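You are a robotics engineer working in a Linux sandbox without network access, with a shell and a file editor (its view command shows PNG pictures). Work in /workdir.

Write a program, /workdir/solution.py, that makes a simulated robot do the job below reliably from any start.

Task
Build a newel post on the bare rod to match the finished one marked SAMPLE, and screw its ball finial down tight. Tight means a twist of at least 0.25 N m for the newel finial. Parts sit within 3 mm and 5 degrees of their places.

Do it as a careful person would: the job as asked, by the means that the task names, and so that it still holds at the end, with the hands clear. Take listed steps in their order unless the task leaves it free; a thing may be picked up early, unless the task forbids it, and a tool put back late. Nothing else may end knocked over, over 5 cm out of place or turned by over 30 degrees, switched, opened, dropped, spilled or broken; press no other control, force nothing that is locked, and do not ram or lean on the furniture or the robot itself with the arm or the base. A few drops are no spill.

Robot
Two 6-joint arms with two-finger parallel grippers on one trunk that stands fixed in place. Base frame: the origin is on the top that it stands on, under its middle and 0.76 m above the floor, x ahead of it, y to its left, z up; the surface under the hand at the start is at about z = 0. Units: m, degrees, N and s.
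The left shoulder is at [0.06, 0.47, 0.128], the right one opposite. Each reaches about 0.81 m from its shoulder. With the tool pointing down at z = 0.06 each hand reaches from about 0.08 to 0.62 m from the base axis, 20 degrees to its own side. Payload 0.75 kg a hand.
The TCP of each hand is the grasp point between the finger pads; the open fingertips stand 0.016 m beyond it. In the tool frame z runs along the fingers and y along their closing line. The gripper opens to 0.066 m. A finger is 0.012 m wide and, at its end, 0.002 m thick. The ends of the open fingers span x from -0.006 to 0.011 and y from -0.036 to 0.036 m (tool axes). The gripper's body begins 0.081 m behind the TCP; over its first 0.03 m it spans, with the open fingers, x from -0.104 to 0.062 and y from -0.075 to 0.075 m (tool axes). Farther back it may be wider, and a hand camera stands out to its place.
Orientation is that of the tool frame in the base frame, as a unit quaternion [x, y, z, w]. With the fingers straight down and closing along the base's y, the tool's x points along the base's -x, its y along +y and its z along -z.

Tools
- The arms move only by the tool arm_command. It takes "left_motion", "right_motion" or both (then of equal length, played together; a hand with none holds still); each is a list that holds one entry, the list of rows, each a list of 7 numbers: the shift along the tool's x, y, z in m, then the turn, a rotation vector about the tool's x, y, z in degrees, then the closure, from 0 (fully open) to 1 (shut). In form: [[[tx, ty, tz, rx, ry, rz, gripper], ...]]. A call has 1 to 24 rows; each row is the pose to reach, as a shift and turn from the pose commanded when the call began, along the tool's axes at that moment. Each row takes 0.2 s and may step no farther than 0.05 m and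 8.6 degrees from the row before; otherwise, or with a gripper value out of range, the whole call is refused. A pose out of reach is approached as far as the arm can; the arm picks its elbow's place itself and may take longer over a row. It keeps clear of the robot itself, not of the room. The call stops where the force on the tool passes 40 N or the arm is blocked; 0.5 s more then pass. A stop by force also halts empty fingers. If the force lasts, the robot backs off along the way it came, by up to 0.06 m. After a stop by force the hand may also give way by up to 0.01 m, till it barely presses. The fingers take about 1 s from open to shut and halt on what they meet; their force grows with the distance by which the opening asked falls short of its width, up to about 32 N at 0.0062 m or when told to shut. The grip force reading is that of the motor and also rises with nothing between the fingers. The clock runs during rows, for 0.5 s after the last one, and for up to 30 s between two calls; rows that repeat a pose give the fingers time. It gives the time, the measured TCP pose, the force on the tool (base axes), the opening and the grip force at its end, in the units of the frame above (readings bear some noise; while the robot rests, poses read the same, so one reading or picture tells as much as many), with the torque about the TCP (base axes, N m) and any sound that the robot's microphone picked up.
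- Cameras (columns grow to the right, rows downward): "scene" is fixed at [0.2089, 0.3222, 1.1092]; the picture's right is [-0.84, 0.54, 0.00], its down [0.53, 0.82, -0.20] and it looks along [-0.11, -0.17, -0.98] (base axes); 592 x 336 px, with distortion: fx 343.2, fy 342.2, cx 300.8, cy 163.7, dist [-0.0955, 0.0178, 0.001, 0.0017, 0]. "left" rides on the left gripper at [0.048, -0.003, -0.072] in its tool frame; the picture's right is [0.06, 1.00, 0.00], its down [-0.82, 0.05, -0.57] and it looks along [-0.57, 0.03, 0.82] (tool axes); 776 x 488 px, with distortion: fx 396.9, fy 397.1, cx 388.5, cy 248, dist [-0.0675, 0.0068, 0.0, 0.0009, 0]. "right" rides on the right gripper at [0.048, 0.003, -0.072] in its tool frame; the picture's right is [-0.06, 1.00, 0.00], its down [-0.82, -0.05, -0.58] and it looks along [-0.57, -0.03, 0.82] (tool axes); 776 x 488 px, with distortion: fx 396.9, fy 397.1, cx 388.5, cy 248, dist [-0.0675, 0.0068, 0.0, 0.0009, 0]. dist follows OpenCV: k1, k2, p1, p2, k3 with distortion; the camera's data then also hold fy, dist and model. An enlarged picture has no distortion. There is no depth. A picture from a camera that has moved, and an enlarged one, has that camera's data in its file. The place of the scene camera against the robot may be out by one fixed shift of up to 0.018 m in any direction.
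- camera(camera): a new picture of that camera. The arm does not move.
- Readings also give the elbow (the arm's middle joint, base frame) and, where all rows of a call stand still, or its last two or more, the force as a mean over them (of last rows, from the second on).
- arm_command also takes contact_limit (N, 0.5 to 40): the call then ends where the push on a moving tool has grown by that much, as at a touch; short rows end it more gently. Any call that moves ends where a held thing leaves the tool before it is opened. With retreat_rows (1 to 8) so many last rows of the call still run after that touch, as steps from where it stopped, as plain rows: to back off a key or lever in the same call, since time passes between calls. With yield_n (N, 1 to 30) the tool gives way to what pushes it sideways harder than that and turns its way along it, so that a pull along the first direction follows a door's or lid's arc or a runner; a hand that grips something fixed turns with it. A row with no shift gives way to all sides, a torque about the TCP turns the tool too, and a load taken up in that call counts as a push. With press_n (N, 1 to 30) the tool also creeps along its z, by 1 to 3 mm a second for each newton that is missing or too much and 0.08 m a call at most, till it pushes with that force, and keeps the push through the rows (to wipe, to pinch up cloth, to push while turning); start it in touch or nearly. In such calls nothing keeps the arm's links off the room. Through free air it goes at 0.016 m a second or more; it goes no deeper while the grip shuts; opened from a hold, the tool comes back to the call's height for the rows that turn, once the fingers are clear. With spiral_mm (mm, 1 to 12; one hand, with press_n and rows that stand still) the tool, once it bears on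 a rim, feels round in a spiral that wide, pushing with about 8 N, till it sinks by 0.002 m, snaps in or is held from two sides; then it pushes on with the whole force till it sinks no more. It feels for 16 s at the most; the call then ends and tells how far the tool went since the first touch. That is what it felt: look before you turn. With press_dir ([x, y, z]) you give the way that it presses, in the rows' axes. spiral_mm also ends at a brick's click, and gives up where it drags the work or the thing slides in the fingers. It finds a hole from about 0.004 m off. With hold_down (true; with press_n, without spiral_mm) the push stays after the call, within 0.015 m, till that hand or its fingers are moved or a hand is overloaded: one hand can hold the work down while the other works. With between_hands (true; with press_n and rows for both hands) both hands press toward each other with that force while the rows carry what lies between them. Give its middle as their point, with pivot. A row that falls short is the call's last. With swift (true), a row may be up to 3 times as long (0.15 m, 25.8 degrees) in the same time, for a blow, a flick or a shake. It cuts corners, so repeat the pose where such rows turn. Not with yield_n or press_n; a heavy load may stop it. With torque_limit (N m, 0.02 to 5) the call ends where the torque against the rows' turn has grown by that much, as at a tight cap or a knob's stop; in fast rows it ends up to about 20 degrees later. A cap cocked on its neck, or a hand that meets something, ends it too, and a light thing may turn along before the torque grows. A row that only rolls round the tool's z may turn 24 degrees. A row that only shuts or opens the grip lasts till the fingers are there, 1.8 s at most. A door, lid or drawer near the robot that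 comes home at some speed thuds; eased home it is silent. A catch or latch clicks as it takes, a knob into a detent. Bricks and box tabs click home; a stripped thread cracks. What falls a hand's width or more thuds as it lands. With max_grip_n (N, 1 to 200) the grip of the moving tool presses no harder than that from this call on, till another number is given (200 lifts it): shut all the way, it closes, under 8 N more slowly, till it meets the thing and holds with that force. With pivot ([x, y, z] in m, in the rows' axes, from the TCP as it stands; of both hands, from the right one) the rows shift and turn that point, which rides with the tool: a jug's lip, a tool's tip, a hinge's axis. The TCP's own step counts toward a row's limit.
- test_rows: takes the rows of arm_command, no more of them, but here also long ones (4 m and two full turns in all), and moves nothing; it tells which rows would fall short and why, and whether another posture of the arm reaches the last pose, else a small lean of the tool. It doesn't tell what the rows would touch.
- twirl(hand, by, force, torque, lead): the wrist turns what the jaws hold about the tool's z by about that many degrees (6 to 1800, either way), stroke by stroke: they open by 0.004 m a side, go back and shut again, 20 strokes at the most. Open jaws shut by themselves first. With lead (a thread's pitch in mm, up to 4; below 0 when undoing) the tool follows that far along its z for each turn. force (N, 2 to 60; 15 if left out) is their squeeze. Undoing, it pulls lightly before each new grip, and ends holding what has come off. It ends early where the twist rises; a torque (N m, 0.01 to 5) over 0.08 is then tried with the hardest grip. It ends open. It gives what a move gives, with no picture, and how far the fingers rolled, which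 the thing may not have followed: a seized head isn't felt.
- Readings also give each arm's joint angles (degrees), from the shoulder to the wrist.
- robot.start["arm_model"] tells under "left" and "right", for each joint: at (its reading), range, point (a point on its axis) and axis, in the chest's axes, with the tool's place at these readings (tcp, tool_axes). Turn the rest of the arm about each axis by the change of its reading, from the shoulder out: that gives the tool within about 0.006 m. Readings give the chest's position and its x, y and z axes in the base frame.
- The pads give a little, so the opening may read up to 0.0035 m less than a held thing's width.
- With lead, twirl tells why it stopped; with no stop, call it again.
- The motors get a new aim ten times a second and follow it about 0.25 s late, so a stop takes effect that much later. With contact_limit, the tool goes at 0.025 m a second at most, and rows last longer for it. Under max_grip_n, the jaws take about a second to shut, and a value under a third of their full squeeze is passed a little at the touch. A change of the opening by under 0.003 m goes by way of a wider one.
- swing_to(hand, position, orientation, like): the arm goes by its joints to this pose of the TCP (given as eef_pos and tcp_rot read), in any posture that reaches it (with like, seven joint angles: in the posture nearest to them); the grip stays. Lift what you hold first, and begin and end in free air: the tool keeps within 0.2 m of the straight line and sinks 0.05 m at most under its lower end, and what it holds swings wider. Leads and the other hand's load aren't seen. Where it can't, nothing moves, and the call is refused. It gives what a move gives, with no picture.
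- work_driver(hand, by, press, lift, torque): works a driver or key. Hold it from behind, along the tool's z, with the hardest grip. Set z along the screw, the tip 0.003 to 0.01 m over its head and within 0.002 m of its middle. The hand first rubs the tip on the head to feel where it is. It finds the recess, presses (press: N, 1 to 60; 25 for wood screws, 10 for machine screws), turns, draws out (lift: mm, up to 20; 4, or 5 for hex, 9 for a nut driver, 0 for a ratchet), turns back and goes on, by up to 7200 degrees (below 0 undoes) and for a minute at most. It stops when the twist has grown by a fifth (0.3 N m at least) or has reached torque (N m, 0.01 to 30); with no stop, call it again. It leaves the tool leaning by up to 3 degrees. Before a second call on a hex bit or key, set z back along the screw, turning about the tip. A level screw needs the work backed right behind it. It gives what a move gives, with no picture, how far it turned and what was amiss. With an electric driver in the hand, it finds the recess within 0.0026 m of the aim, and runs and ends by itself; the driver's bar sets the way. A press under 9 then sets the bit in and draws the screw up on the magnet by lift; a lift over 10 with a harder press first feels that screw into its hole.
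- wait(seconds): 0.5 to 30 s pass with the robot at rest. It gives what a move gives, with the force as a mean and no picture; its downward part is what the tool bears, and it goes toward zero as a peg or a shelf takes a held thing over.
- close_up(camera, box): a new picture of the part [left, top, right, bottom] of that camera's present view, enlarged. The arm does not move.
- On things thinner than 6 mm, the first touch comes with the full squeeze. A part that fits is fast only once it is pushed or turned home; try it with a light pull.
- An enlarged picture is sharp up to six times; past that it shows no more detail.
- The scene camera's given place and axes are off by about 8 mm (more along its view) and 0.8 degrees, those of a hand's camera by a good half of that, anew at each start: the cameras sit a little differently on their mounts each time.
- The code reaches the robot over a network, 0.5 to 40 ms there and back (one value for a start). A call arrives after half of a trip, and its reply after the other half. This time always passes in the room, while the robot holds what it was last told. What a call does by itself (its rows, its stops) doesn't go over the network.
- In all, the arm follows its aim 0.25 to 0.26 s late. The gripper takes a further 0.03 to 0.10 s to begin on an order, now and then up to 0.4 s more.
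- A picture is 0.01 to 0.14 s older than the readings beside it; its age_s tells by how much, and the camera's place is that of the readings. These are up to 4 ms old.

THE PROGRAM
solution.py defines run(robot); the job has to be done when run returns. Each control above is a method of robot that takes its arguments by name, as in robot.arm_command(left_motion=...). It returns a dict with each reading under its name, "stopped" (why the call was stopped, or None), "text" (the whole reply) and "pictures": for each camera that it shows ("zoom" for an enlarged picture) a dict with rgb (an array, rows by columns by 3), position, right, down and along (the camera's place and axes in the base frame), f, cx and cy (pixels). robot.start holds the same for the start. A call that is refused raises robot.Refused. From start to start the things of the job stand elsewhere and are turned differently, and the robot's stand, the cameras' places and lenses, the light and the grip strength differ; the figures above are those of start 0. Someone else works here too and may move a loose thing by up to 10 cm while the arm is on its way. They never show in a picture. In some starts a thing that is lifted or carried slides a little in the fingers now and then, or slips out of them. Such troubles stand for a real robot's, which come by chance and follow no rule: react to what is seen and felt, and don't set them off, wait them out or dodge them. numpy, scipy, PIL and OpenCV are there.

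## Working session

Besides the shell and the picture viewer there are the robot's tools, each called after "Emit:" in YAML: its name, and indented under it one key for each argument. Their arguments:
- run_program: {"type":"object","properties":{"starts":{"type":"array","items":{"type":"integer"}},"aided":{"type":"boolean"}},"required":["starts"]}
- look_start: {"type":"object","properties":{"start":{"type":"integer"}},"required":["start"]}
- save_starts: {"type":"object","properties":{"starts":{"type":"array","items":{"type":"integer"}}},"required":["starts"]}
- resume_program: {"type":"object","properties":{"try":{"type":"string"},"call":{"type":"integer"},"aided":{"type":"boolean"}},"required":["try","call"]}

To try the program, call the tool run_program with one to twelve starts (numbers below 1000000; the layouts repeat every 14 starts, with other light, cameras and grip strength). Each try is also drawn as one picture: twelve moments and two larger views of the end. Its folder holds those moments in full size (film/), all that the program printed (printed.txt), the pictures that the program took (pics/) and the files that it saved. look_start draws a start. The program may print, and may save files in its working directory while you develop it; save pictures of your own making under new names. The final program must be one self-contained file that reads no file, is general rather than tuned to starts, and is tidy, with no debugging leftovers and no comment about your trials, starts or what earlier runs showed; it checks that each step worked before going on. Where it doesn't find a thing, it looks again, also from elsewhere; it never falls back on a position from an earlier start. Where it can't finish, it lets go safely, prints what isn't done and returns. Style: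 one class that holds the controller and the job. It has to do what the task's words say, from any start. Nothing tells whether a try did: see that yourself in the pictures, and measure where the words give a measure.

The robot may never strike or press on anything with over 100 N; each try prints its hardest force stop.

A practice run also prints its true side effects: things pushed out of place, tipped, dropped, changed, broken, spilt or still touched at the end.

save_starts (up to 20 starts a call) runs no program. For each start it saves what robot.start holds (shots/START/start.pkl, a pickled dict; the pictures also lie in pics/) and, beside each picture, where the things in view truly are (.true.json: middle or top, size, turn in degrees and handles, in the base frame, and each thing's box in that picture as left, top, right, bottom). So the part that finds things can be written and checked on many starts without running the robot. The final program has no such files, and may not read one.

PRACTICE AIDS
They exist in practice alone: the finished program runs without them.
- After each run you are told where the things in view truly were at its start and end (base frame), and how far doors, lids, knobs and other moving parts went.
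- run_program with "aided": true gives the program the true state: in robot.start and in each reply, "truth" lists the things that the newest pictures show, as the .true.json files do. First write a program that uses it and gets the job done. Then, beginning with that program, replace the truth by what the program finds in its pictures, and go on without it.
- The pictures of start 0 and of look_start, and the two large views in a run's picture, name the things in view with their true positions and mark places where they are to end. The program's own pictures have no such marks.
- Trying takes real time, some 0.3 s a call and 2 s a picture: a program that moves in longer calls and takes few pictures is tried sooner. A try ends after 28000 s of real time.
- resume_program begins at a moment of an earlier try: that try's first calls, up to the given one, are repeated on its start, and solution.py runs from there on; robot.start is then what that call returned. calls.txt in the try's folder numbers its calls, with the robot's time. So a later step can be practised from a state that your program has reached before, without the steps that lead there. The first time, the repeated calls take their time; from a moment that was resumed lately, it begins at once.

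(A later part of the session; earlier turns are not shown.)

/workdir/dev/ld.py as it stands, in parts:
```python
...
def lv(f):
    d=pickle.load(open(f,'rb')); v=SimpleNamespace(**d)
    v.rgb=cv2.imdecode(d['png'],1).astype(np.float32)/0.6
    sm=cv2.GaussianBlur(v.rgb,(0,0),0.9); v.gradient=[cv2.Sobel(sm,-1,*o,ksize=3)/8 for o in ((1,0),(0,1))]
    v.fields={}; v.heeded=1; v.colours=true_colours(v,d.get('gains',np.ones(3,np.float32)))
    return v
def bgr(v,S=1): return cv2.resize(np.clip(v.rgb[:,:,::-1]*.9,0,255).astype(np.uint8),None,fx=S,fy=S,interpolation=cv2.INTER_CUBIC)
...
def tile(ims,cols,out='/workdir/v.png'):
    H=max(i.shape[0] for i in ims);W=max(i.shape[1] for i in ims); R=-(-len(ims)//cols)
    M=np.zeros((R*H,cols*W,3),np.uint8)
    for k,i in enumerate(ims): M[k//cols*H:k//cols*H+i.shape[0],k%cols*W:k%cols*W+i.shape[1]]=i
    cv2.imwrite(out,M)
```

Emit:
run_program:
  starts: [1117,1124,245,248,250,253]
  aided: true

```text
start 1117: the program ran to its end; ended at 1284 s after 752 calls; force stops 0; side effects: none; picture: runs/053_start1117/film.png
truly, at the start (base frame, m): newel foot plate middle [0.143, -0.031, 0.118], turned -89.0 degrees; newel foot cover middle [0.094, 0.112, 0.026], turned -90.0 degrees; newel tube middle [0.165, 0.271, 0.043], turned -90.0 degrees; newel collar middle [0.035, 0.272, 0.023], turned -90.0 degrees; newel urn middle [0.165, 0.186, 0.045], turned -90.0 degrees; newel bead middle [0.083, 0.207, 0.038], turned -90.0 degrees; newel neck ring middle [0.019, 0.152, 0.023], turned -90.0 degrees; newel finial middle [0.174, 0.101, 0.045], turned -90.0 degrees; gear wheel middle [0.512, -0.521, 0.04], turned -90.0 degrees; cement flake middle [0.394, -0.38, 0.002], turned 29.0 degrees; cement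 flake middle [0.458, -0.39, 0.002], turned 71.0 degrees; cement flake middle [0.448, -0.354, 0.002], turned 48.0 degrees; clamp nut middle [0.34, 0.317, 0.03], turned -6.0 degrees; cement flake middle [0.482, -0.376, 0.002], turned -57.0 degrees; gate clamp middle [0.374, 0.335, 0.026], turned -6.0 degrees; clamp nut middle [0.383, 0.306, 0.016], turned 176.0 degrees
truly, at the end (base frame, m): 
truly, parts that move: pliers handle turns from 0 (shut) to 32 (open) degrees: 0 at the start, 0 to 0 on the way, 0 at the end
Setback: the tube isn't where it was.
The tube isn't to be seen on the bench.
Setback: the tube lies on its side.
Setback: the tube slipped out of the fingers.
Setback: the urn lies on its side.
Setback: the bead lies on its side.
Setback: the finial lies on its side.
The post is built, and its finial is screwed down with 0.42 N m.
real 2056

start 1124: the program ran to its end; ended at 1102 s after 677 calls; force stops 0; side effects: none; picture: runs/053_start1124/film.png
truly, at the start (base frame, m): newel foot plate middle [0.132, -0.032, 0.118], turned -88.0 degrees; newel foot cover middle [0.095, 0.136, 0.026], turned -83.0 degrees; newel tube middle [0.143, 0.303, 0.043], turned -83.0 degrees; newel collar middle [0.014, 0.286, 0.023], turned -83.0 degrees; newel urn middle [0.154, 0.219, 0.045], turned -83.0 degrees; newel bead middle [0.07, 0.228, 0.038], turned -83.0 degrees; newel neck ring middle [0.015, 0.166, 0.023], turned -83.0 degrees; newel finial middle [0.175, 0.136, 0.045], turned -83.0 degrees; gear wheel middle [0.512, -0.521, 0.04], turned -90.0 degrees; cement flake middle [0.394, -0.38, 0.002], turned 29.0 degrees; cement flake middle [0.458, -0.39, 0.002], turned 71.0 degrees; cement flake middle [0.448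, -0.354, 0.002], turned 48.0 degrees; cement flake middle [0.482, -0.376, 0.002], turned -57.0 degrees; stained base cover middle [0.394, 0.487, 0.014], turned -32.0 degrees; glass clip middle [0.381, 0.454, 0.01], turned -35.0 degrees; end cap middle [0.444, 0.441, 0.009], turned 0.0 degrees
truly, at the end (base frame, m): 
Setback: the tube isn't where it was.
The urn isn't to be seen on the bench.
Setback: the urn lies on its side.
Setback: the bead lies on its side.
Setback: the finial lies on its side.
The post is built, and its finial is screwed down with 0.46 N m.
real 1782

start 245: the program ran to its end; ended at 473 s after 256 calls; force stops 0; side effects: none; picture: runs/053_start245/film.png
truly, at the start (base frame, m): newel foot plate middle [0.156, -0.025, 0.118], turned -99.0 degrees; newel foot cover middle [0.098, 0.123, 0.026], turned -89.0 degrees; newel tube middle [0.164, 0.285, 0.043], turned -89.0 degrees; newel collar middle [0.034, 0.282, 0.023], turned -89.0 degrees; newel urn middle [0.166, 0.2, 0.045], turned -89.0 degrees; newel bead middle [0.084, 0.218, 0.038], turned -89.0 degrees; newel neck ring middle [0.022, 0.161, 0.023], turned -89.0 degrees; newel finial middle [0.179, 0.115, 0.045], turned -89.0 degrees; gear wheel middle [0.512, -0.521, 0.04], turned -90.0 degrees; cement flake middle [0.394, -0.38, 0.002], turned 29.0 degrees; cement flake middle [0.458, -0.39, 0.002], turned 71.0 degrees; cement flake middle [0.448, -0.354, 0.002], turned 48.0 degrees; cement flake middle [0.482, -0.376, 0.002], turned -57.0 degrees; cement flake middle [0.487, -0.335, 0.002], turned 35.0 degrees; ball finial middle [0.317, 0.55, 0.034], turned 151.0 degrees; wire end middle [0.461, -0.314, 0.001], turned -47.0 degrees
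truly, at the end (base frame, m): newel foot plate middle [0.156, -0.025, 0.118], turned -99.0 degrees; newel foot cover middle [0.156, -0.026, 0.021], turned 144.0 degrees; newel tube middle [0.163, 0.279, 0.034], turned 96.0 degrees; newel collar middle [0.034, 0.282, 0.023], turned -89.0 degrees; newel urn middle [0.166, 0.2, 0.045], turned -89.0 degrees; newel bead middle [0.084, 0.218, 0.038], turned -89.0 degrees; newel neck ring middle [0.022, 0.161, 0.023], turned -89.0 degrees; newel finial middle [0.179, 0.115, 0.045], turned -89.0 degrees; ball finial middle [0.317, 0.55, 0.034], turned 151.0 degrees; stained base cover middle [0.394, 0.487, 0.014], turned -32.0 degrees; stepped ring middle [0.34, 0.479, 0.008], turned 0.0 degrees; glass clip middle [0.381, 0.454, 0.01], turned -34.0 degrees; ball finial middle [0.229, 0.521, 0.031], turned 37.0 degrees; pipe elbow middle [0.392, 0.58, 0.022], turned -105.0 degrees; gate clamp middle [0.374, 0.335, 0.026], turned -6.0 degrees; clamp nut middle [0.34, 0.317, 0.03], turned -6.0 degrees
Setback: the tube isn't where it was.
Setback: the left arm was stopped: stopped in row 6 (left hand): the force on the tool changed by as much as was asked; the commanded pose now lies on the row's line, as far along as the tool got.
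Setback: the tube isn't where it was.
Setback: the jaws closed to 0 mm on the tube.
Setback: the tube isn't where it was.
Setback: the tube isn't where it was.
Setback: the tube isn't where it was.
Setback: the tube isn't where it was.
Giving up: the tube couldn't be put on the rod. Not done: tube, collar, urn, bead, neck ring, finial.
real 771

start 248: the program ran to its end; ended at 1277 s after 759 calls; force stops 0; side effects: none; picture: runs/053_start248/film.png
truly, at the start (base frame, m): newel foot plate middle [0.145, -0.024, 0.118], turned -98.0 degrees; newel foot cover middle [0.093, 0.134, 0.026], turned -86.0 degrees; newel tube middle [0.153, 0.298, 0.043], turned -86.0 degrees; newel collar middle [0.024, 0.29, 0.023], turned -86.0 degrees; newel urn middle [0.159, 0.214, 0.045], turned -86.0 degrees; newel bead middle [0.076, 0.228, 0.038], turned -86.0 degrees; newel neck ring middle [0.016, 0.169, 0.023], turned -86.0 degrees; newel finial middle [0.174, 0.129, 0.045], turned -86.0 degrees; gear wheel middle [0.512, -0.521, 0.04], turned -90.0 degrees; cement flake middle [0.394, -0.38, 0.002], turned 29.0 degrees; cement flake middle [0.458, -0.39, 0.002], turned 71.0 degrees; cement flake middle [0.448, -0.354, 0.002], turned 48.0 degrees; cement flake middle [0.482, -0.376, 0.002], turned -57.0 degrees; wire end middle [0.461, -0.314, 0.001], turned -47.0 degrees; cement flake middle [0.426, -0.3, 0.002], turned 13.0 degrees; rusty plate middle [0.296, -0.332, 0.002], turned -90.0 degrees
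truly, at the end (base frame, m): newel foot plate middle [0.145, -0.025, 0.118], turned -98.0 degrees; newel foot cover middle [0.145, -0.025, 0.021], turned 139.0 degrees; newel tube middle [0.145, -0.025, 0.059], turned -79.0 degrees; newel collar middle [0.145, -0.025, 0.095], turned 113.0 degrees; newel urn middle [0.145, -0.024, 0.133], turned -133.0 degrees; newel bead middle [0.144, -0.025, 0.186], turned -65.0 degrees; newel neck ring middle [0.144, -0.025, 0.217], turned -92.0 degrees; newel finial middle [0.145, -0.025, 0.255], turned -16.0 degrees; stained base cover middle [0.394, 0.487, 0.014], turned -32.0 degrees; glass clip middle [0.381, 0.454, 0.01], turned -35.0 degrees; pipe elbow middle [0.391, 0.58, 0.022], turned -106.0 degrees; gate clamp middle [0.374, 0.335, 0.026], turned -6.0 degrees; gear wheel middle [0.512, -0.521, 0.04], turned -90.0 degrees; end cap middle [0.444, 0.441, 0.009], turned 0.0 degrees; ribbed ball middle [0.29, 0.641, 0.035], turned 110.0 degrees; cement flake middle [0.394, -0.38, 0.002], turned 29.0 degrees
truly, parts that move: pliers handle turns from 0 (shut) to 32 (open) degrees: 0 at the start, 0 to 0 on the way, 0 at the end
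Setback: the tube isn't where it was.
The urn isn't to be seen on the bench.
Setback: the urn lies on its side.
Setback: the left arm was stopped: stopped in row 11 (left hand): the force on the tool changed by as much as was asked; the commanded pose now lies on the row's line, as far along as the tool got.
Setback: the left arm was stopped: a pose was out of reach.
Setback: the bead lies on its side.
Setback: the finial slipped out of the fingers.
Setback: the finial lies on its side.
The post is built, and its finial is screwed down with 0.46 N m.
real 2096

start 250: the program ran to its end; ended at 1291 s after 732 calls; force stops 0; side effects: none; picture: runs/053_start250/film.png
truly, at the start (base frame, m): newel foot plate middle [0.136, -0.019, 0.118], turned -93.0 degrees; newel foot cover middle [0.087, 0.124, 0.026], turned -88.0 degrees; newel tube middle [0.152, 0.286, 0.043], turned -88.0 degrees; newel collar middle [0.022, 0.282, 0.023], turned -88.0 degrees; newel urn middle [0.155, 0.201, 0.045], turned -88.0 degrees; newel bead middle [0.072, 0.219, 0.038], turned -88.0 degrees; newel neck ring middle [0.011, 0.162, 0.023], turned -88.0 degrees; newel finial middle [0.167, 0.116, 0.045], turned -88.0 degrees; gear wheel middle [0.512, -0.521, 0.04], turned -90.0 degrees; cement flake middle [0.394, -0.38, 0.002], turned 29.0 degrees; cement flake middle [0.458, -0.39, 0.002], turned 71.0 degrees; cement flake middle [0.448, -0.354, 0.002], turned 48.0 degrees; cement flake middle [0.482, -0.376, 0.002], turned -57.0 degrees; wire end middle [0.461, -0.314, 0.001], turned -47.0 degrees; cement flake middle [0.426, -0.3, 0.002], turned 13.0 degrees; rusty plate middle [0.296, -0.332, 0.002], turned -90.0 degrees
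truly, at the end (base frame, m): 
truly, parts that move: pliers handle turns from 0 (shut) to 32 (open) degrees: 0 at the start, 0 to 0 on the way, 0 at the end
Setback: the tube isn't where it was.
The tube isn't to be seen on the bench.
Setback: the tube lies on its side.
The urn isn't to be seen on the bench.
Setback: the urn lies on its side.
Setback: the urn slipped out of the fingers.
The urn isn't to be seen on the bench.
Setback: the urn lies on its side.
Setback: the bead lies on its side.
Setback: the finial slipped out of the fingers.
Setback: the finial lies on its side.
Setback: the hand met something on its way down to the finial.
Setback: the finial lies on its side.
Setback: the hand met something on its way down to the finial.
Setback: the finial lies on its side.
Setback: the hand met something on its way down to the finial.
Setback: the finial lies on its side.
Giving up: the finial couldn't be put on the rod. Not done: finial.
real 1955

start 253: the program ran to its end; ended at 958 s after 449 calls; force stops 0; side effects: none; picture: runs/053_start253/film.png
truly, at the start (base frame, m): newel foot plate middle [0.139, -0.016, 0.118], turned -84.0 degrees; newel foot cover middle [0.09, 0.125, 0.026], turned -90.0 degrees; newel tube middle [0.16, 0.285, 0.043], turned -90.0 degrees; newel collar middle [0.03, 0.285, 0.023], turned -90.0 degrees; newel urn middle [0.16, 0.2, 0.045], turned -90.0 degrees; newel bead middle [0.078, 0.22, 0.038], turned -90.0 degrees; newel neck ring middle [0.015, 0.165, 0.023], turned -90.0 degrees; newel finial middle [0.17, 0.115, 0.045], turned -90.0 degrees; gear wheel middle [0.512, -0.521, 0.04], turned -90.0 degrees; cement flake middle [0.394, -0.38, 0.002], turned 29.0 degrees; cement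 flake middle [0.458, -0.39, 0.002], turned 71.0 degrees; gate clamp middle [0.374, 0.335, 0.026], turned -6.0 degrees; clamp nut middle [0.34, 0.317, 0.03], turned -6.0 degrees; cement flake middle [0.448, -0.354, 0.002], turned 48.0 degrees; cement flake middle [0.482, -0.376, 0.002], turned -57.0 degrees; glass clip middle [0.381, 0.454, 0.01], turned -35.0 degrees
truly, at the end (base frame, m): 
Setback: the tube isn't where it was.
The urn isn't to be seen on the bench.
Setback: the urn lies on its side.
Setback: the urn slipped out of the fingers.
The urn isn't to be seen on the bench.
The urn isn't to be seen on the bench.
The urn isn't to be seen on the bench.
The urn isn't to be seen on the bench.
The urn isn't to be seen on the bench.
Setback: the urn lies on its side.
Setback: the urn isn't where it was.
Giving up: the urn couldn't be put on the rod. Not done: urn, bead, neck ring, finial.
real 1592
```

```bash
cd /workdir; for s in 245 250 253; do echo == $s; grep -h "TOPPLE\|RIGHTING\|TRUTH\|PRINT\|MOVED\|fit_lying" runs/053_start$s/dev.log | cut -c1-150 | tail -42; done; for s in 1124 248; do echo == $s; grep -h "TOPPLE\|RIGHTING\|PRINT" runs/053_start$s/dev.log | cut -c1-150 ; done
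```

```text
== 245
97 TOPPLE tube [174.1 279.   15. ] 186
105 TRUTH ('tube', [0.163, 0.279, 0.034], 90, 96.0)
124 fit_lying [363.1 328.   13.3] 0.46 neck 1.38 az 82
124 PRINT Setback: the tube isn't where it was.
136 fit_lying [423.8 448.2  15.1] 0.42 neck 0.87 az -30
141 PRINT Setback: the left arm was stopped: stopped in row 6 (left hand): the force on the tool changed by as much as was asked; the commanded pose n
153 fit_lying [427.3 456.3  15. ] 0.49 neck 0.84 az -21
159 PRINT Setback: the tube isn't where it was.
171 fit_lying [435.4 454.9  15. ] 0.47 neck 0.92 az -43
179 PRINT Setback: the jaws closed to 0 mm on the tube.
191 fit_lying [429.  457.2  14.9] 0.49 neck 0.83 az -21
197 PRINT Setback: the tube isn't where it was.
209 fit_lying [437.1 456.   14.7] 0.45 neck 0.95 az -44
215 PRINT Setback: the tube isn't where it was.
227 fit_lying [438.1 455.6  14.5] 0.45 neck 0.92 az -50
233 PRINT Setback: the tube isn't where it was.
245 fit_lying [450.5 458.5  14.6] 0.43 neck 1.07 az -114
251 PRINT Setback: the tube isn't where it was.
253 PRINT Giving up: the tube couldn't be put on the rod. Not done: tube, collar, urn, bead, neck ring, finial.
256 TRUTH ('foot cover', [0.156, -0.026, 0.021], 0, 144.0) ('tube', [0.163, 0.279, 0.034], 90, 96.0) ('collar', [0.034, 0.282, 0.023], 0, -89.0) ('urn
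256 PRINT real 771
== 250
481 fit_lying [ 33.9 272.2  12.7] 0.80 neck 0.14 az 177
481 PRINT Setback: the bead lies on its side.
485 RIGHTING bead foot 177 left grip 177 44 stand [ 75.3 221.5  15.2] upright down 15 -46 jaw tilt -0 0.4s
488 fit_lying [ 33.8 272.1  13.7] 0.85 neck 0.14 az 175
490 fit_lying [ 33.9 271.8  13.6] 0.87 neck 0.42 az 176
492 fit_lying [ 34.  271.8  13.8] 0.84 neck 0.52 az 175
494 fit_lying [ 34.1 272.   14.2] 0.89 neck 0.72 az 175
591 fit_lying [170.1 114.1  10.2] 0.56 neck 0.31 az -18
603 TOPPLE finial [159.7 128.4  15. ] 30
610 TRUTH ('finial', [0.168, 0.128, 0.037], 76, -85.0)
620 fit_lying [166.5 127.8  15.8] 0.69 neck 0.18 az -91
632 PRINT Setback: the finial slipped out of the fingers.
633 MOVED finial [0.219, 0.1, 0.032] -> [0.365, 0.17, 0.022] tilt 75 yaw 100.0
648 fit_lying [373.6 171.8   1.6] 0.61 neck 0.89 az -179
648 PRINT Setback: the finial lies on its side.
652 RIGHTING finial foot -179 left grip -169 25 stand [170.2 118.8  16.1] upright down 2 -51 jaw tilt -10 1.4s
655 fit_lying [374.7 171.3   2.4] 0.65 neck 1.16 az 176
657 fit_lying [375.1 171.1   1.5] 0.73 neck 1.23 az 175
659 fit_lying [374.8 171.3   1. ] 0.70 neck 1.27 az 170
661 fit_lying [374.  171.7  -2.3] 0.69 neck 1.43 az 171
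664 PRINT Setback: the hand met something on its way down to the finial.
674 fit_lying [374.1 171.7   0.9] 0.61 neck 1.20 az 169
674 PRINT Setback: the finial lies on its side.
678 RIGHTING finial foot 169 left grip -171 25 stand [170.2 118.8  16.1] upright down 20 -52 jaw tilt -19 2.6s
681 fit_lying [374.3 171.2   1.5] 0.67 neck 1.06 az 176
683 fit_lying [374.4 171.2   2.1] 0.67 neck 1.21 az 170
685 fit_lying [374.8 171.3   1. ] 0.68 neck 1.38 az 170
687 fit_lying [373.9 171.8  -2. ] 0.68 neck 1.27 az 171
690 PRINT Setback: the hand met something on its way down to the finial.
700 fit_lying [374.1 172.1   0.4] 0.66 neck 1.22 az 169
700 PRINT Setback: the finial lies on its side.
704 RIGHTING finial foot 169 left grip -171 25 stand [170.2 118.8  16.1] upright down 20 -52 jaw tilt -19 3.0s
707 fit_lying [376.8 171.   13.3] 0.53 neck 0.95 az 174
709 fit_lying [374.5 171.5   1.8] 0.73 neck 1.31 az 176
711 fit_lying [374.9 171.4   1. ] 0.65 neck 1.23 az 172
713 fit_lying [373.8 171.9  -1.9] 0.65 neck 1.23 az 171
716 PRINT Setback: the hand met something on its way down to the finial.
726 fit_lying [373.5 171.8   0.5] 0.63 neck 1.07 az 169
726 PRINT Setback: the finial lies on its side.
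728 PRINT Giving up: the finial couldn't be put on the rod. Not done: finial.
732 TRUTH ('foot cover', [0.136, -0.019, 0.021], 0, -62.0) ('tube', [0.136, -0.018, 0.06], 0, 77.0) ('collar', [0.135, -0.019, 0.095], 0, 112.0) ('urn
732 PRINT real 1955
== 253
244 fit_lying [166.4 209.7  12.8] 0.63 neck 1.73 az 122
246 fit_lying [166.  209.6  12.4] 0.69 neck 1.78 az 122
252 PRINT Setback: the urn slipped out of the fingers.
266 PRINT The urn isn't to be seen on the bench.
279 fit_lying [154.4 167.2  13.2] 0.42 neck 0.67 az -102
281 fit_lying [179.9  24.9  13.4] 0.30 neck 1.26 az 38
283 fit_lying [100.3  30.1  19.1] 0.31 neck 0.31 az 7
287 fit_lying [155.4 166.8  12.5] 0.36 neck 0.52 az -111
289 fit_lying [178.8  29.7  15.1] 0.40 neck 1.01 az 45
291 fit_lying [103.8  24.   13.4] 0.35 neck 1.26 az 138
305 PRINT The urn isn't to be seen on the bench.
318 fit_lying [154.4 167.4  12.7] 0.39 neck 0.67 az -100
320 fit_lying [181.4  24.9  13.2] 0.30 neck 1.25 az 42
322 fit_lying [104.2  23.6  12.8] 0.36 neck 1.30 az 141
326 fit_lying [155.2 167.1  12.5] 0.42 neck 0.49 az -110
328 fit_lying [178.4  29.2  16. ] 0.34 neck 1.01 az 49
330 fit_lying [106.7  25.4  15.2] 0.34 neck 1.36 az 150
344 PRINT The urn isn't to be seen on the bench.
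357 fit_lying [154.1 167.6  12.5] 0.39 neck 0.66 az -99
359 fit_lying [179.8  26.6  13.4] 0.32 neck 1.25 az 36
361 fit_lying [336.3 307.   15.3] 0.32 neck 0.43 az 108
365 fit_lying [155.4 167.3  13.2] 0.35 neck 0.50 az -110
367 fit_lying [178.5  30.   15.9] 0.36 neck 1.06 az 43
369 fit_lying [103.7  23.4  13.4] 0.35 neck 1.23 az 141
383 PRINT The urn isn't to be seen on the bench.
396 fit_lying [146.3 179.7  12.9] 0.43 neck 0.29 az 161
398 fit_lying [182.1  24.6  15.8] 0.34 neck 1.26 az 39
400 fit_lying [104.2  23.3  13.4] 0.38 neck 1.31 az 140
404 fit_lying [155.  167.2  12.4] 0.38 neck 0.49 az -110
406 fit_lying [178.   29.7  15.6] 0.29 neck 0.98 az 49
408 fit_lying [106.1  24.2  14.5] 0.35 neck 1.35 az 141
422 PRINT The urn isn't to be seen on the bench.
435 fit_lying [154.4 166.4  11.7] 0.41 neck 0.64 az -94
437 fit_lying [170.4  35.7  13.1] 0.32 neck 1.07 az 58
439 fit_lying [334.6 305.1   0.2] 0.50 neck 0.26 az -118
439 PRINT Setback: the urn lies on its side.
441 RIGHTING urn foot -118 left grip -118 44 stand [133.5 298.2  12.5] upright down 15 -28 jaw tilt -0 0.4s
444 fit_lying [338.  290.9  17.5] 0.37 neck 0.40 az -120
446 PRINT Setback: the urn isn't where it was.
446 PRINT Giving up: the urn couldn't be put on the rod. Not done: urn, bead, neck ring, finial.
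449 TRUTH ('foot cover', [0.14, -0.017, 0.021], 0, 132.0) ('tube', [0.14, -0.017, 0.06], 0, -89.0) ('collar', [0.139, -0.017, 0.095], 0, 105.0) ('urn'
449 PRINT real 1592
== 1124
94 PRINT Setback: the tube isn't where it was.
213 TOPPLE urn [173.9 223.2  15. ] 213
236 PRINT The urn isn't to be seen on the bench.
249 PRINT Setback: the urn lies on its side.
251 RIGHTING urn foot -147 left grip -147 44 stand [ 14.7 281.6  13.1] upright down 165 -28 jaw tilt -0 0.3s
336 TOPPLE bead [ 56.3 274.2  15. ] 332
353 PRINT Setback: the bead lies on its side.
357 RIGHTING bead foot 151 left grip 151 35 stand [ 72.9 229.3  14.3] upright down 15 -55 jaw tilt -0 0.7s
479 TOPPLE finial [139.3 187.7  15. ] 242
498 PRINT Setback: the finial lies on its side.
502 RIGHTING finial foot -119 left grip -119 44 stand [ 17.2 163.7  15.5] upright down 15 -32 jaw tilt -0 0.5s
674 PRINT The post is built, and its finial is screwed down with 0.46 N m.
677 PRINT real 1782
== 248
92 PRINT Setback: the tube isn't where it was.
203 TOPPLE urn [171.3 247.6  15. ] 33
224 PRINT The urn isn't to be seen on the bench.
245 PRINT Setback: the urn lies on its side.
247 RIGHTING urn foot 32 left grip 32 35 stand [126.7 305.2  12.2] upright down 15 -37 jaw tilt -0 0.4s
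263 PRINT Setback: the left arm was stopped: stopped in row 11 (left hand): the force on the tool changed by as much as was asked; the commanded pose 
281 PRINT Setback: the left arm was stopped: a pose was out of reach.
341 TOPPLE bead [ 97.8 281.   15. ] 46
358 PRINT Setback: the bead lies on its side.
362 RIGHTING bead foot -132 left grip 48 35 stand [ 78.  231.8  15. ] upright down 15 -55 jaw tilt -0 0.6s
481 TOPPLE finial [157.5 150.6  15. ] 342
530 PRINT Setback: the finial slipped out of the fingers.
565 PRINT Setback: the finial lies on its side.
569 RIGHTING finial foot 50 right grip 20 35 stand [178.4 131.7  15.2] upright down -98 -43 jaw tilt 29 0.9s
756 PRINT The post is built, and its finial is screwed down with 0.46 N m.
759 PRINT real 2096
```

```bash
cd /workdir && grep -h "fit_standing\|LOOSE" runs/053_start245/dev.log | sed -n 6,22p | cut -c1-220; awk '$1>=652 && $1<=665' runs/053_start250/dev.log | cut -c1-200; tail -2 runs/053_start253/dev.log | grep -o "('urn'[^)]*)"; awk '$1>=256 && $1<=283' runs/053_start248/dev.log | cut -c1-220; cat > dev/t_v.py <<'EOF'
exec(open('/workdir/dev/ld.py').read())
ims=[]
for r,n in (('250',659),('250',663),('253',279),('245',153)):
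    f=sorted(glob.glob(f'/workdir/runs/053_start{r}/view_{n}_*'))
    if f: ims.append(bgr(lv(f[0]),.8))
tile(ims,2)
EOF
python3 dev/t_v.py
```

```text
84 LOOSE {'tube': ([168, 287, 15], 4), 'collar': ([37, 283, 15], 3), 'urn': ([170, 202, 15], 4), 'bead': ([87, 220, 15], 3), 'neck ring': ([26, 162, 15], 4), 'finial': ([184, 122, 15], 8)}
87 fit_standing [168.3 285.9  11. ] 0.94 col 1.0
87 fit_standing [168.3 285.9  11. ] 0.94 col 1.0
89 fit_standing [168.8 286.3  12.7] 0.93 col 1.0
91 fit_standing [168.9 286.3  13.5] 0.87 col 1.0
93 fit_standing [169.4 286.7  14.2] 0.67 col 1.0
116 LOOSE {'collar': ([37, 283, 15], 3), 'urn': ([170, 202, 15], 4), 'bead': ([87, 220, 15], 3), 'neck ring': ([26, 162, 15], 4), 'finial': ([184, 122, 15], 8), 'tube': ([344, 345, 15], 192)}
124 fit_standing [364.9 344.3  15.6] 0.32 col 1.0
124 fit_standing [364.9 344.3  15.6] 0.32 col 1.0
128 LOOSE {'collar': ([37, 283, 15], 3), 'urn': ([170, 202, 15], 4), 'bead': ([87, 220, 15], 3), 'neck ring': ([26, 162, 15], 4), 'finial': ([184, 122, 15], 8), 'tube': ([429, 433, 15], 307)}
136 fit_standing [436.4 443.3  19.1] 0.67 col 1.0
136 fit_standing [436.4 443.3  19.1] 0.67 col 1.0
138 fit_standing [436.5 449.9  17.9] 0.71 col 1.0
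140 fit_standing [437.  452.1  14.6] 0.62 col 1.0
145 LOOSE {'collar': ([37, 283, 15], 3), 'urn': ([170, 202, 15], 4), 'bead': ([87, 220, 15], 3), 'neck ring': ([26, 162, 15], 4), 'finial': ([184, 122, 15], 8), 'tube': ([437, 452, 15], 324)}
153 fit_standing [442.5 450.1   5.4] 0.71 col 1.0
153 fit_standing [442.5 450.1   5.4] 0.71 col 1.0
652 stand_up>park>travel r t 1133.0 p [ 360.2 -468.3  359.9] az -180 lean 0.2 F [0.3, 0.9, -6.4] Mz 0.07 w 66.1 0.0  
652 RIGHTING finial foot -179 left grip -169 25 stand [170.2 118.8  16.1] upright down 2 -51 jaw tilt -10 1.4s
653 stand_up>pick>approach>travel l t 1137.5 p [380.8 173.8 202.2] az -170 lean 25.2 F [-14.3, 10.1, -5.7] Mz -0.08 w 65.5 0.0  
654 stand_up>pick>approach l t 1138.5 p [377.9 174.6 141.6] az -170 lean 25.4 F [1.6, -0.5, 3.3] Mz -0.05 w 65.5 0.0  
655 fit_lying [374.7 171.3   2.4] 0.65 neck 1.16 az 176
656 stand_up>pick>approach l t 1141.6 p [381.7 170.8  91.6] az -169 lean 25.2 F [2.4, -1.4, 3.8] Mz -0.05 w 65.5 0.0 {'contact_limit': 20} 
657 fit_lying [375.1 171.1   1.5] 0.73 neck 1.23 az 175
658 stand_up>pick>approach l t 1143.8 p [380.6 171.3  67.3] az -169 lean 24.9 F [2.8, -1.2, 5.5] Mz -0.05 w 65.5 0.0 {'contact_limit': 20} 
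659 fit_lying [374.8 171.3   1. ] 0.70 neck 1.27 az 170
660 stand_up>pick>approach l t 1146.0 p [379.9 171.3  47.4] az -170 lean 24.7 F [2.9, -1.6, 4.8] Mz -0.07 w 65.5 0.1 {'contact_limit': 20} 
661 fit_lying [374.  171.7  -2.3] 0.69 neck 1.43 az 171
662 stand_up>pick>approach l t 1148.0 p [379.6 171.1  35.6] az -169 lean 25.0 F [-0.3, -1.5, 14.7] Mz -0.13 w 65.6 1.0 {'contact_limit': 20} 
663 stand_up>free_hand>set_jaws l t 1150.2 p [379.6 171.   35.5] az -169 lean 24.9 F [5.2, -4.7, 1.4] Mz 0.01 w 65.5 0.1 {'max_grip_n': 200} 
664 stand_up>free_hand>rise l t 1153.0 p [379.4 172.2 249.4] az -169 lean 24.9 F [-16.8, 11.2, -8.3] Mz 0.1 w 65.5 0.0  
664 PRINT Setback: the hand met something on its way down to the finial.
665 survey>survey>travel l t 1157.0 p [379.3 199.3 302.9] az -79 lean 39.7 F [10.7, -6.9, 6.4] Mz -0.21 w 65.5 0.0  
('urn', [0.153, 0.17, 0.045], 119, 6.0)
256 fit_lying [170.1 246.3  14. ] 0.75 neck 1.30 az 33
257 stand_up>pick>approach>settle l t 468.8 p [164.3 242.8  48.2] az 33 lean 34.8 F [1.0, -10.7, -4.1] Mz 0.0 w 66.2 0.1  
258 stand_up>pick>set_jaws l t 470.3 p [163.9 243.   48.2] az 33 lean 34.6 F [0.7, -10.7, 0.3] Mz 0.08 w 55.9 31.3 {'max_grip_n': 200} 
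259 stand_up>pick>rise l t 472.5 p [162.7 242.  194.3] az 33 lean 34.2 F [-0.1, -2.2, -7.9] Mz -0.07 w 55.9 31.4  
260 stand_up>free_hand>rise l t 473.4 p [161.8 242.4 217. ] az 33 lean 34.3 F [1.0, -2.2, -8.1] Mz -0.08 w 55.9 31.7  
261 stand_up>free_hand>travel l t 477.6 p [129.6 307.1 219. ] az 16 lean -36.3 F [6.5, -6.9, 1.2] Mz 0.16 w 55.9 31.8  
262 stand_up>free_hand l t 480.2 p [131.2 306.8  77.9] az 16 lean -37.1 F [2.0, -1.0, 4.1] Mz -0.15 w 55.9 31.7  
263 stand_up>free_hand l t 483.4 p [130.9 306.   60.8] az 16 lean -37.5 F [-2.7, 1.7, -1.0] Mz 0.11 w 55.9 32.4 {'contact_limit': 20} stopped in row 11 (left hand): the force on the tool changed by as much as was asked; 
263 PRINT Setback: the left arm was stopped: stopped in row 11 (left hand): the force on the tool changed by as much as was asked; the commanded pose now lies on the row's line, as far along as the tool got.
264 stand_up>free_hand>set_jaws l t 484.9 p [129.6 307.   61.5] az 16 lean -37.8 F [-4.1, 2.8, 0.8] Mz 0.17 w 66.0 0.0 {'max_grip_n': 200} 
265 stand_up>free_hand>rise l t 487.7 p [131.7 305.9 269.9] az 16 lean -38.7 F [1.7, -0.6, -6.4] Mz 0.1 w 66.0 0.1  
266 survey>survey>travel l t 493.2 p [129.3 251.8 277.4] az 173 lean 22.0 F [6.2, -3.4, 4.5] Mz -0.13 w 66.0 0.0  
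267 survey>survey>travel l t 496.1 p [127.5 227.8 293.1] az -116 lean 39.9 F [7.4, -4.1, 6.2] Mz -0.21 w 66.0 0.2  
268 LOOSE {'bead': ([80, 231, 15], 4), 'neck ring': ([23, 170, 15], 6), 'finial': ([178, 132, 15], 5), 'urn': ([127, 305, 12], 2)}
268 PLAN urn rod az -135 grip -140 44 room 16.7
269 watch_post>travel r t 502.5 p [ 297.2 -183.4  218.9] az -45 lean -33.3 F [1.6, 0.4, 5.6] Mz 0.11 w 65.9 0.0  
270 fit_post [147.3 -21.7  -2.6] tip [149.1 -23.5 234.4] yaw 82.4 0.90 rod 0.79 plate 0.99
271 fit_tip [-0.3  0.3  2. ] 0.69
272 sight_tip>travel l t 506.3 p [169.5  -2.4 274.9] az -135 lean 44.2 F [-6.5, 11.6, -5.1] Mz -0.22 w 66.0 0.1  
273 fit_post [148.7 -23.2  -0.1] tip [148.6 -22.8 236.9] yaw 82.6 0.90 rod 0.88 plate 0.90
274 pick>approach>travel l t 510.4 p [131.7 310.5 216.2] az -140 lean 43.4 F [9.1, -5.7, 2.4] Mz 0.23 w 66.0 0.1  
275 pick>approach l t 511.5 p [131.7 312.  152.6] az -140 lean 44.1 F [-0.3, -0.5, 5.5] Mz -0.12 w 66.0 0.0  
276 fit_standing [129.4 307.4  12.6] 0.94 col 1.0
276 fit_standing [129.4 307.4  12.6] 0.94 col 1.0
277 pick>approach l t 515.1 p [134.4 313.9  99.4] az -140 lean 44.0 F [1.0, -0.6, 6.2] Mz -0.21 w 66.0 0.1 {'contact_limit': 20} 
278 fit_standing [129.5 306.9  13.8] 0.85 col 1.0
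279 pick>approach l t 517.1 p [133.6 311.4  73.8] az -140 lean 44.2 F [1.0, -0.2, 6.6] Mz -0.15 w 66.0 0.1 {'contact_limit': 20} 
280 fit_standing [128.9 306.5  13.8] 0.90 col 1.0
281 pick>approach l t 518.7 p [133.2 311.3  68. ] az -140 lean 44.3 F [0.9, 1.4, 6.8] Mz -0.2 w 66.0 0.0 {'contact_limit': 20} left hand out of reach, approached as far as the arm can: row 3 (row 3: the arm would meet th
281 PRINT Setback: the left arm was stopped: a pose was out of reach.
282 free_hand>set_jaws l t 520.1 p [133.  311.2  67.9] az -140 lean 44.3 F [0.5, 0.7, 5.6] Mz -0.23 w 65.9 0.1 {'max_grip_n': 200} 
283 free_hand>rise l t 522.9 p [133.7 310.9 270.9] az -140 lean 44.3 F [2.5, -1.8, -6.7] Mz 0.2 w 66.0 0.1  
```

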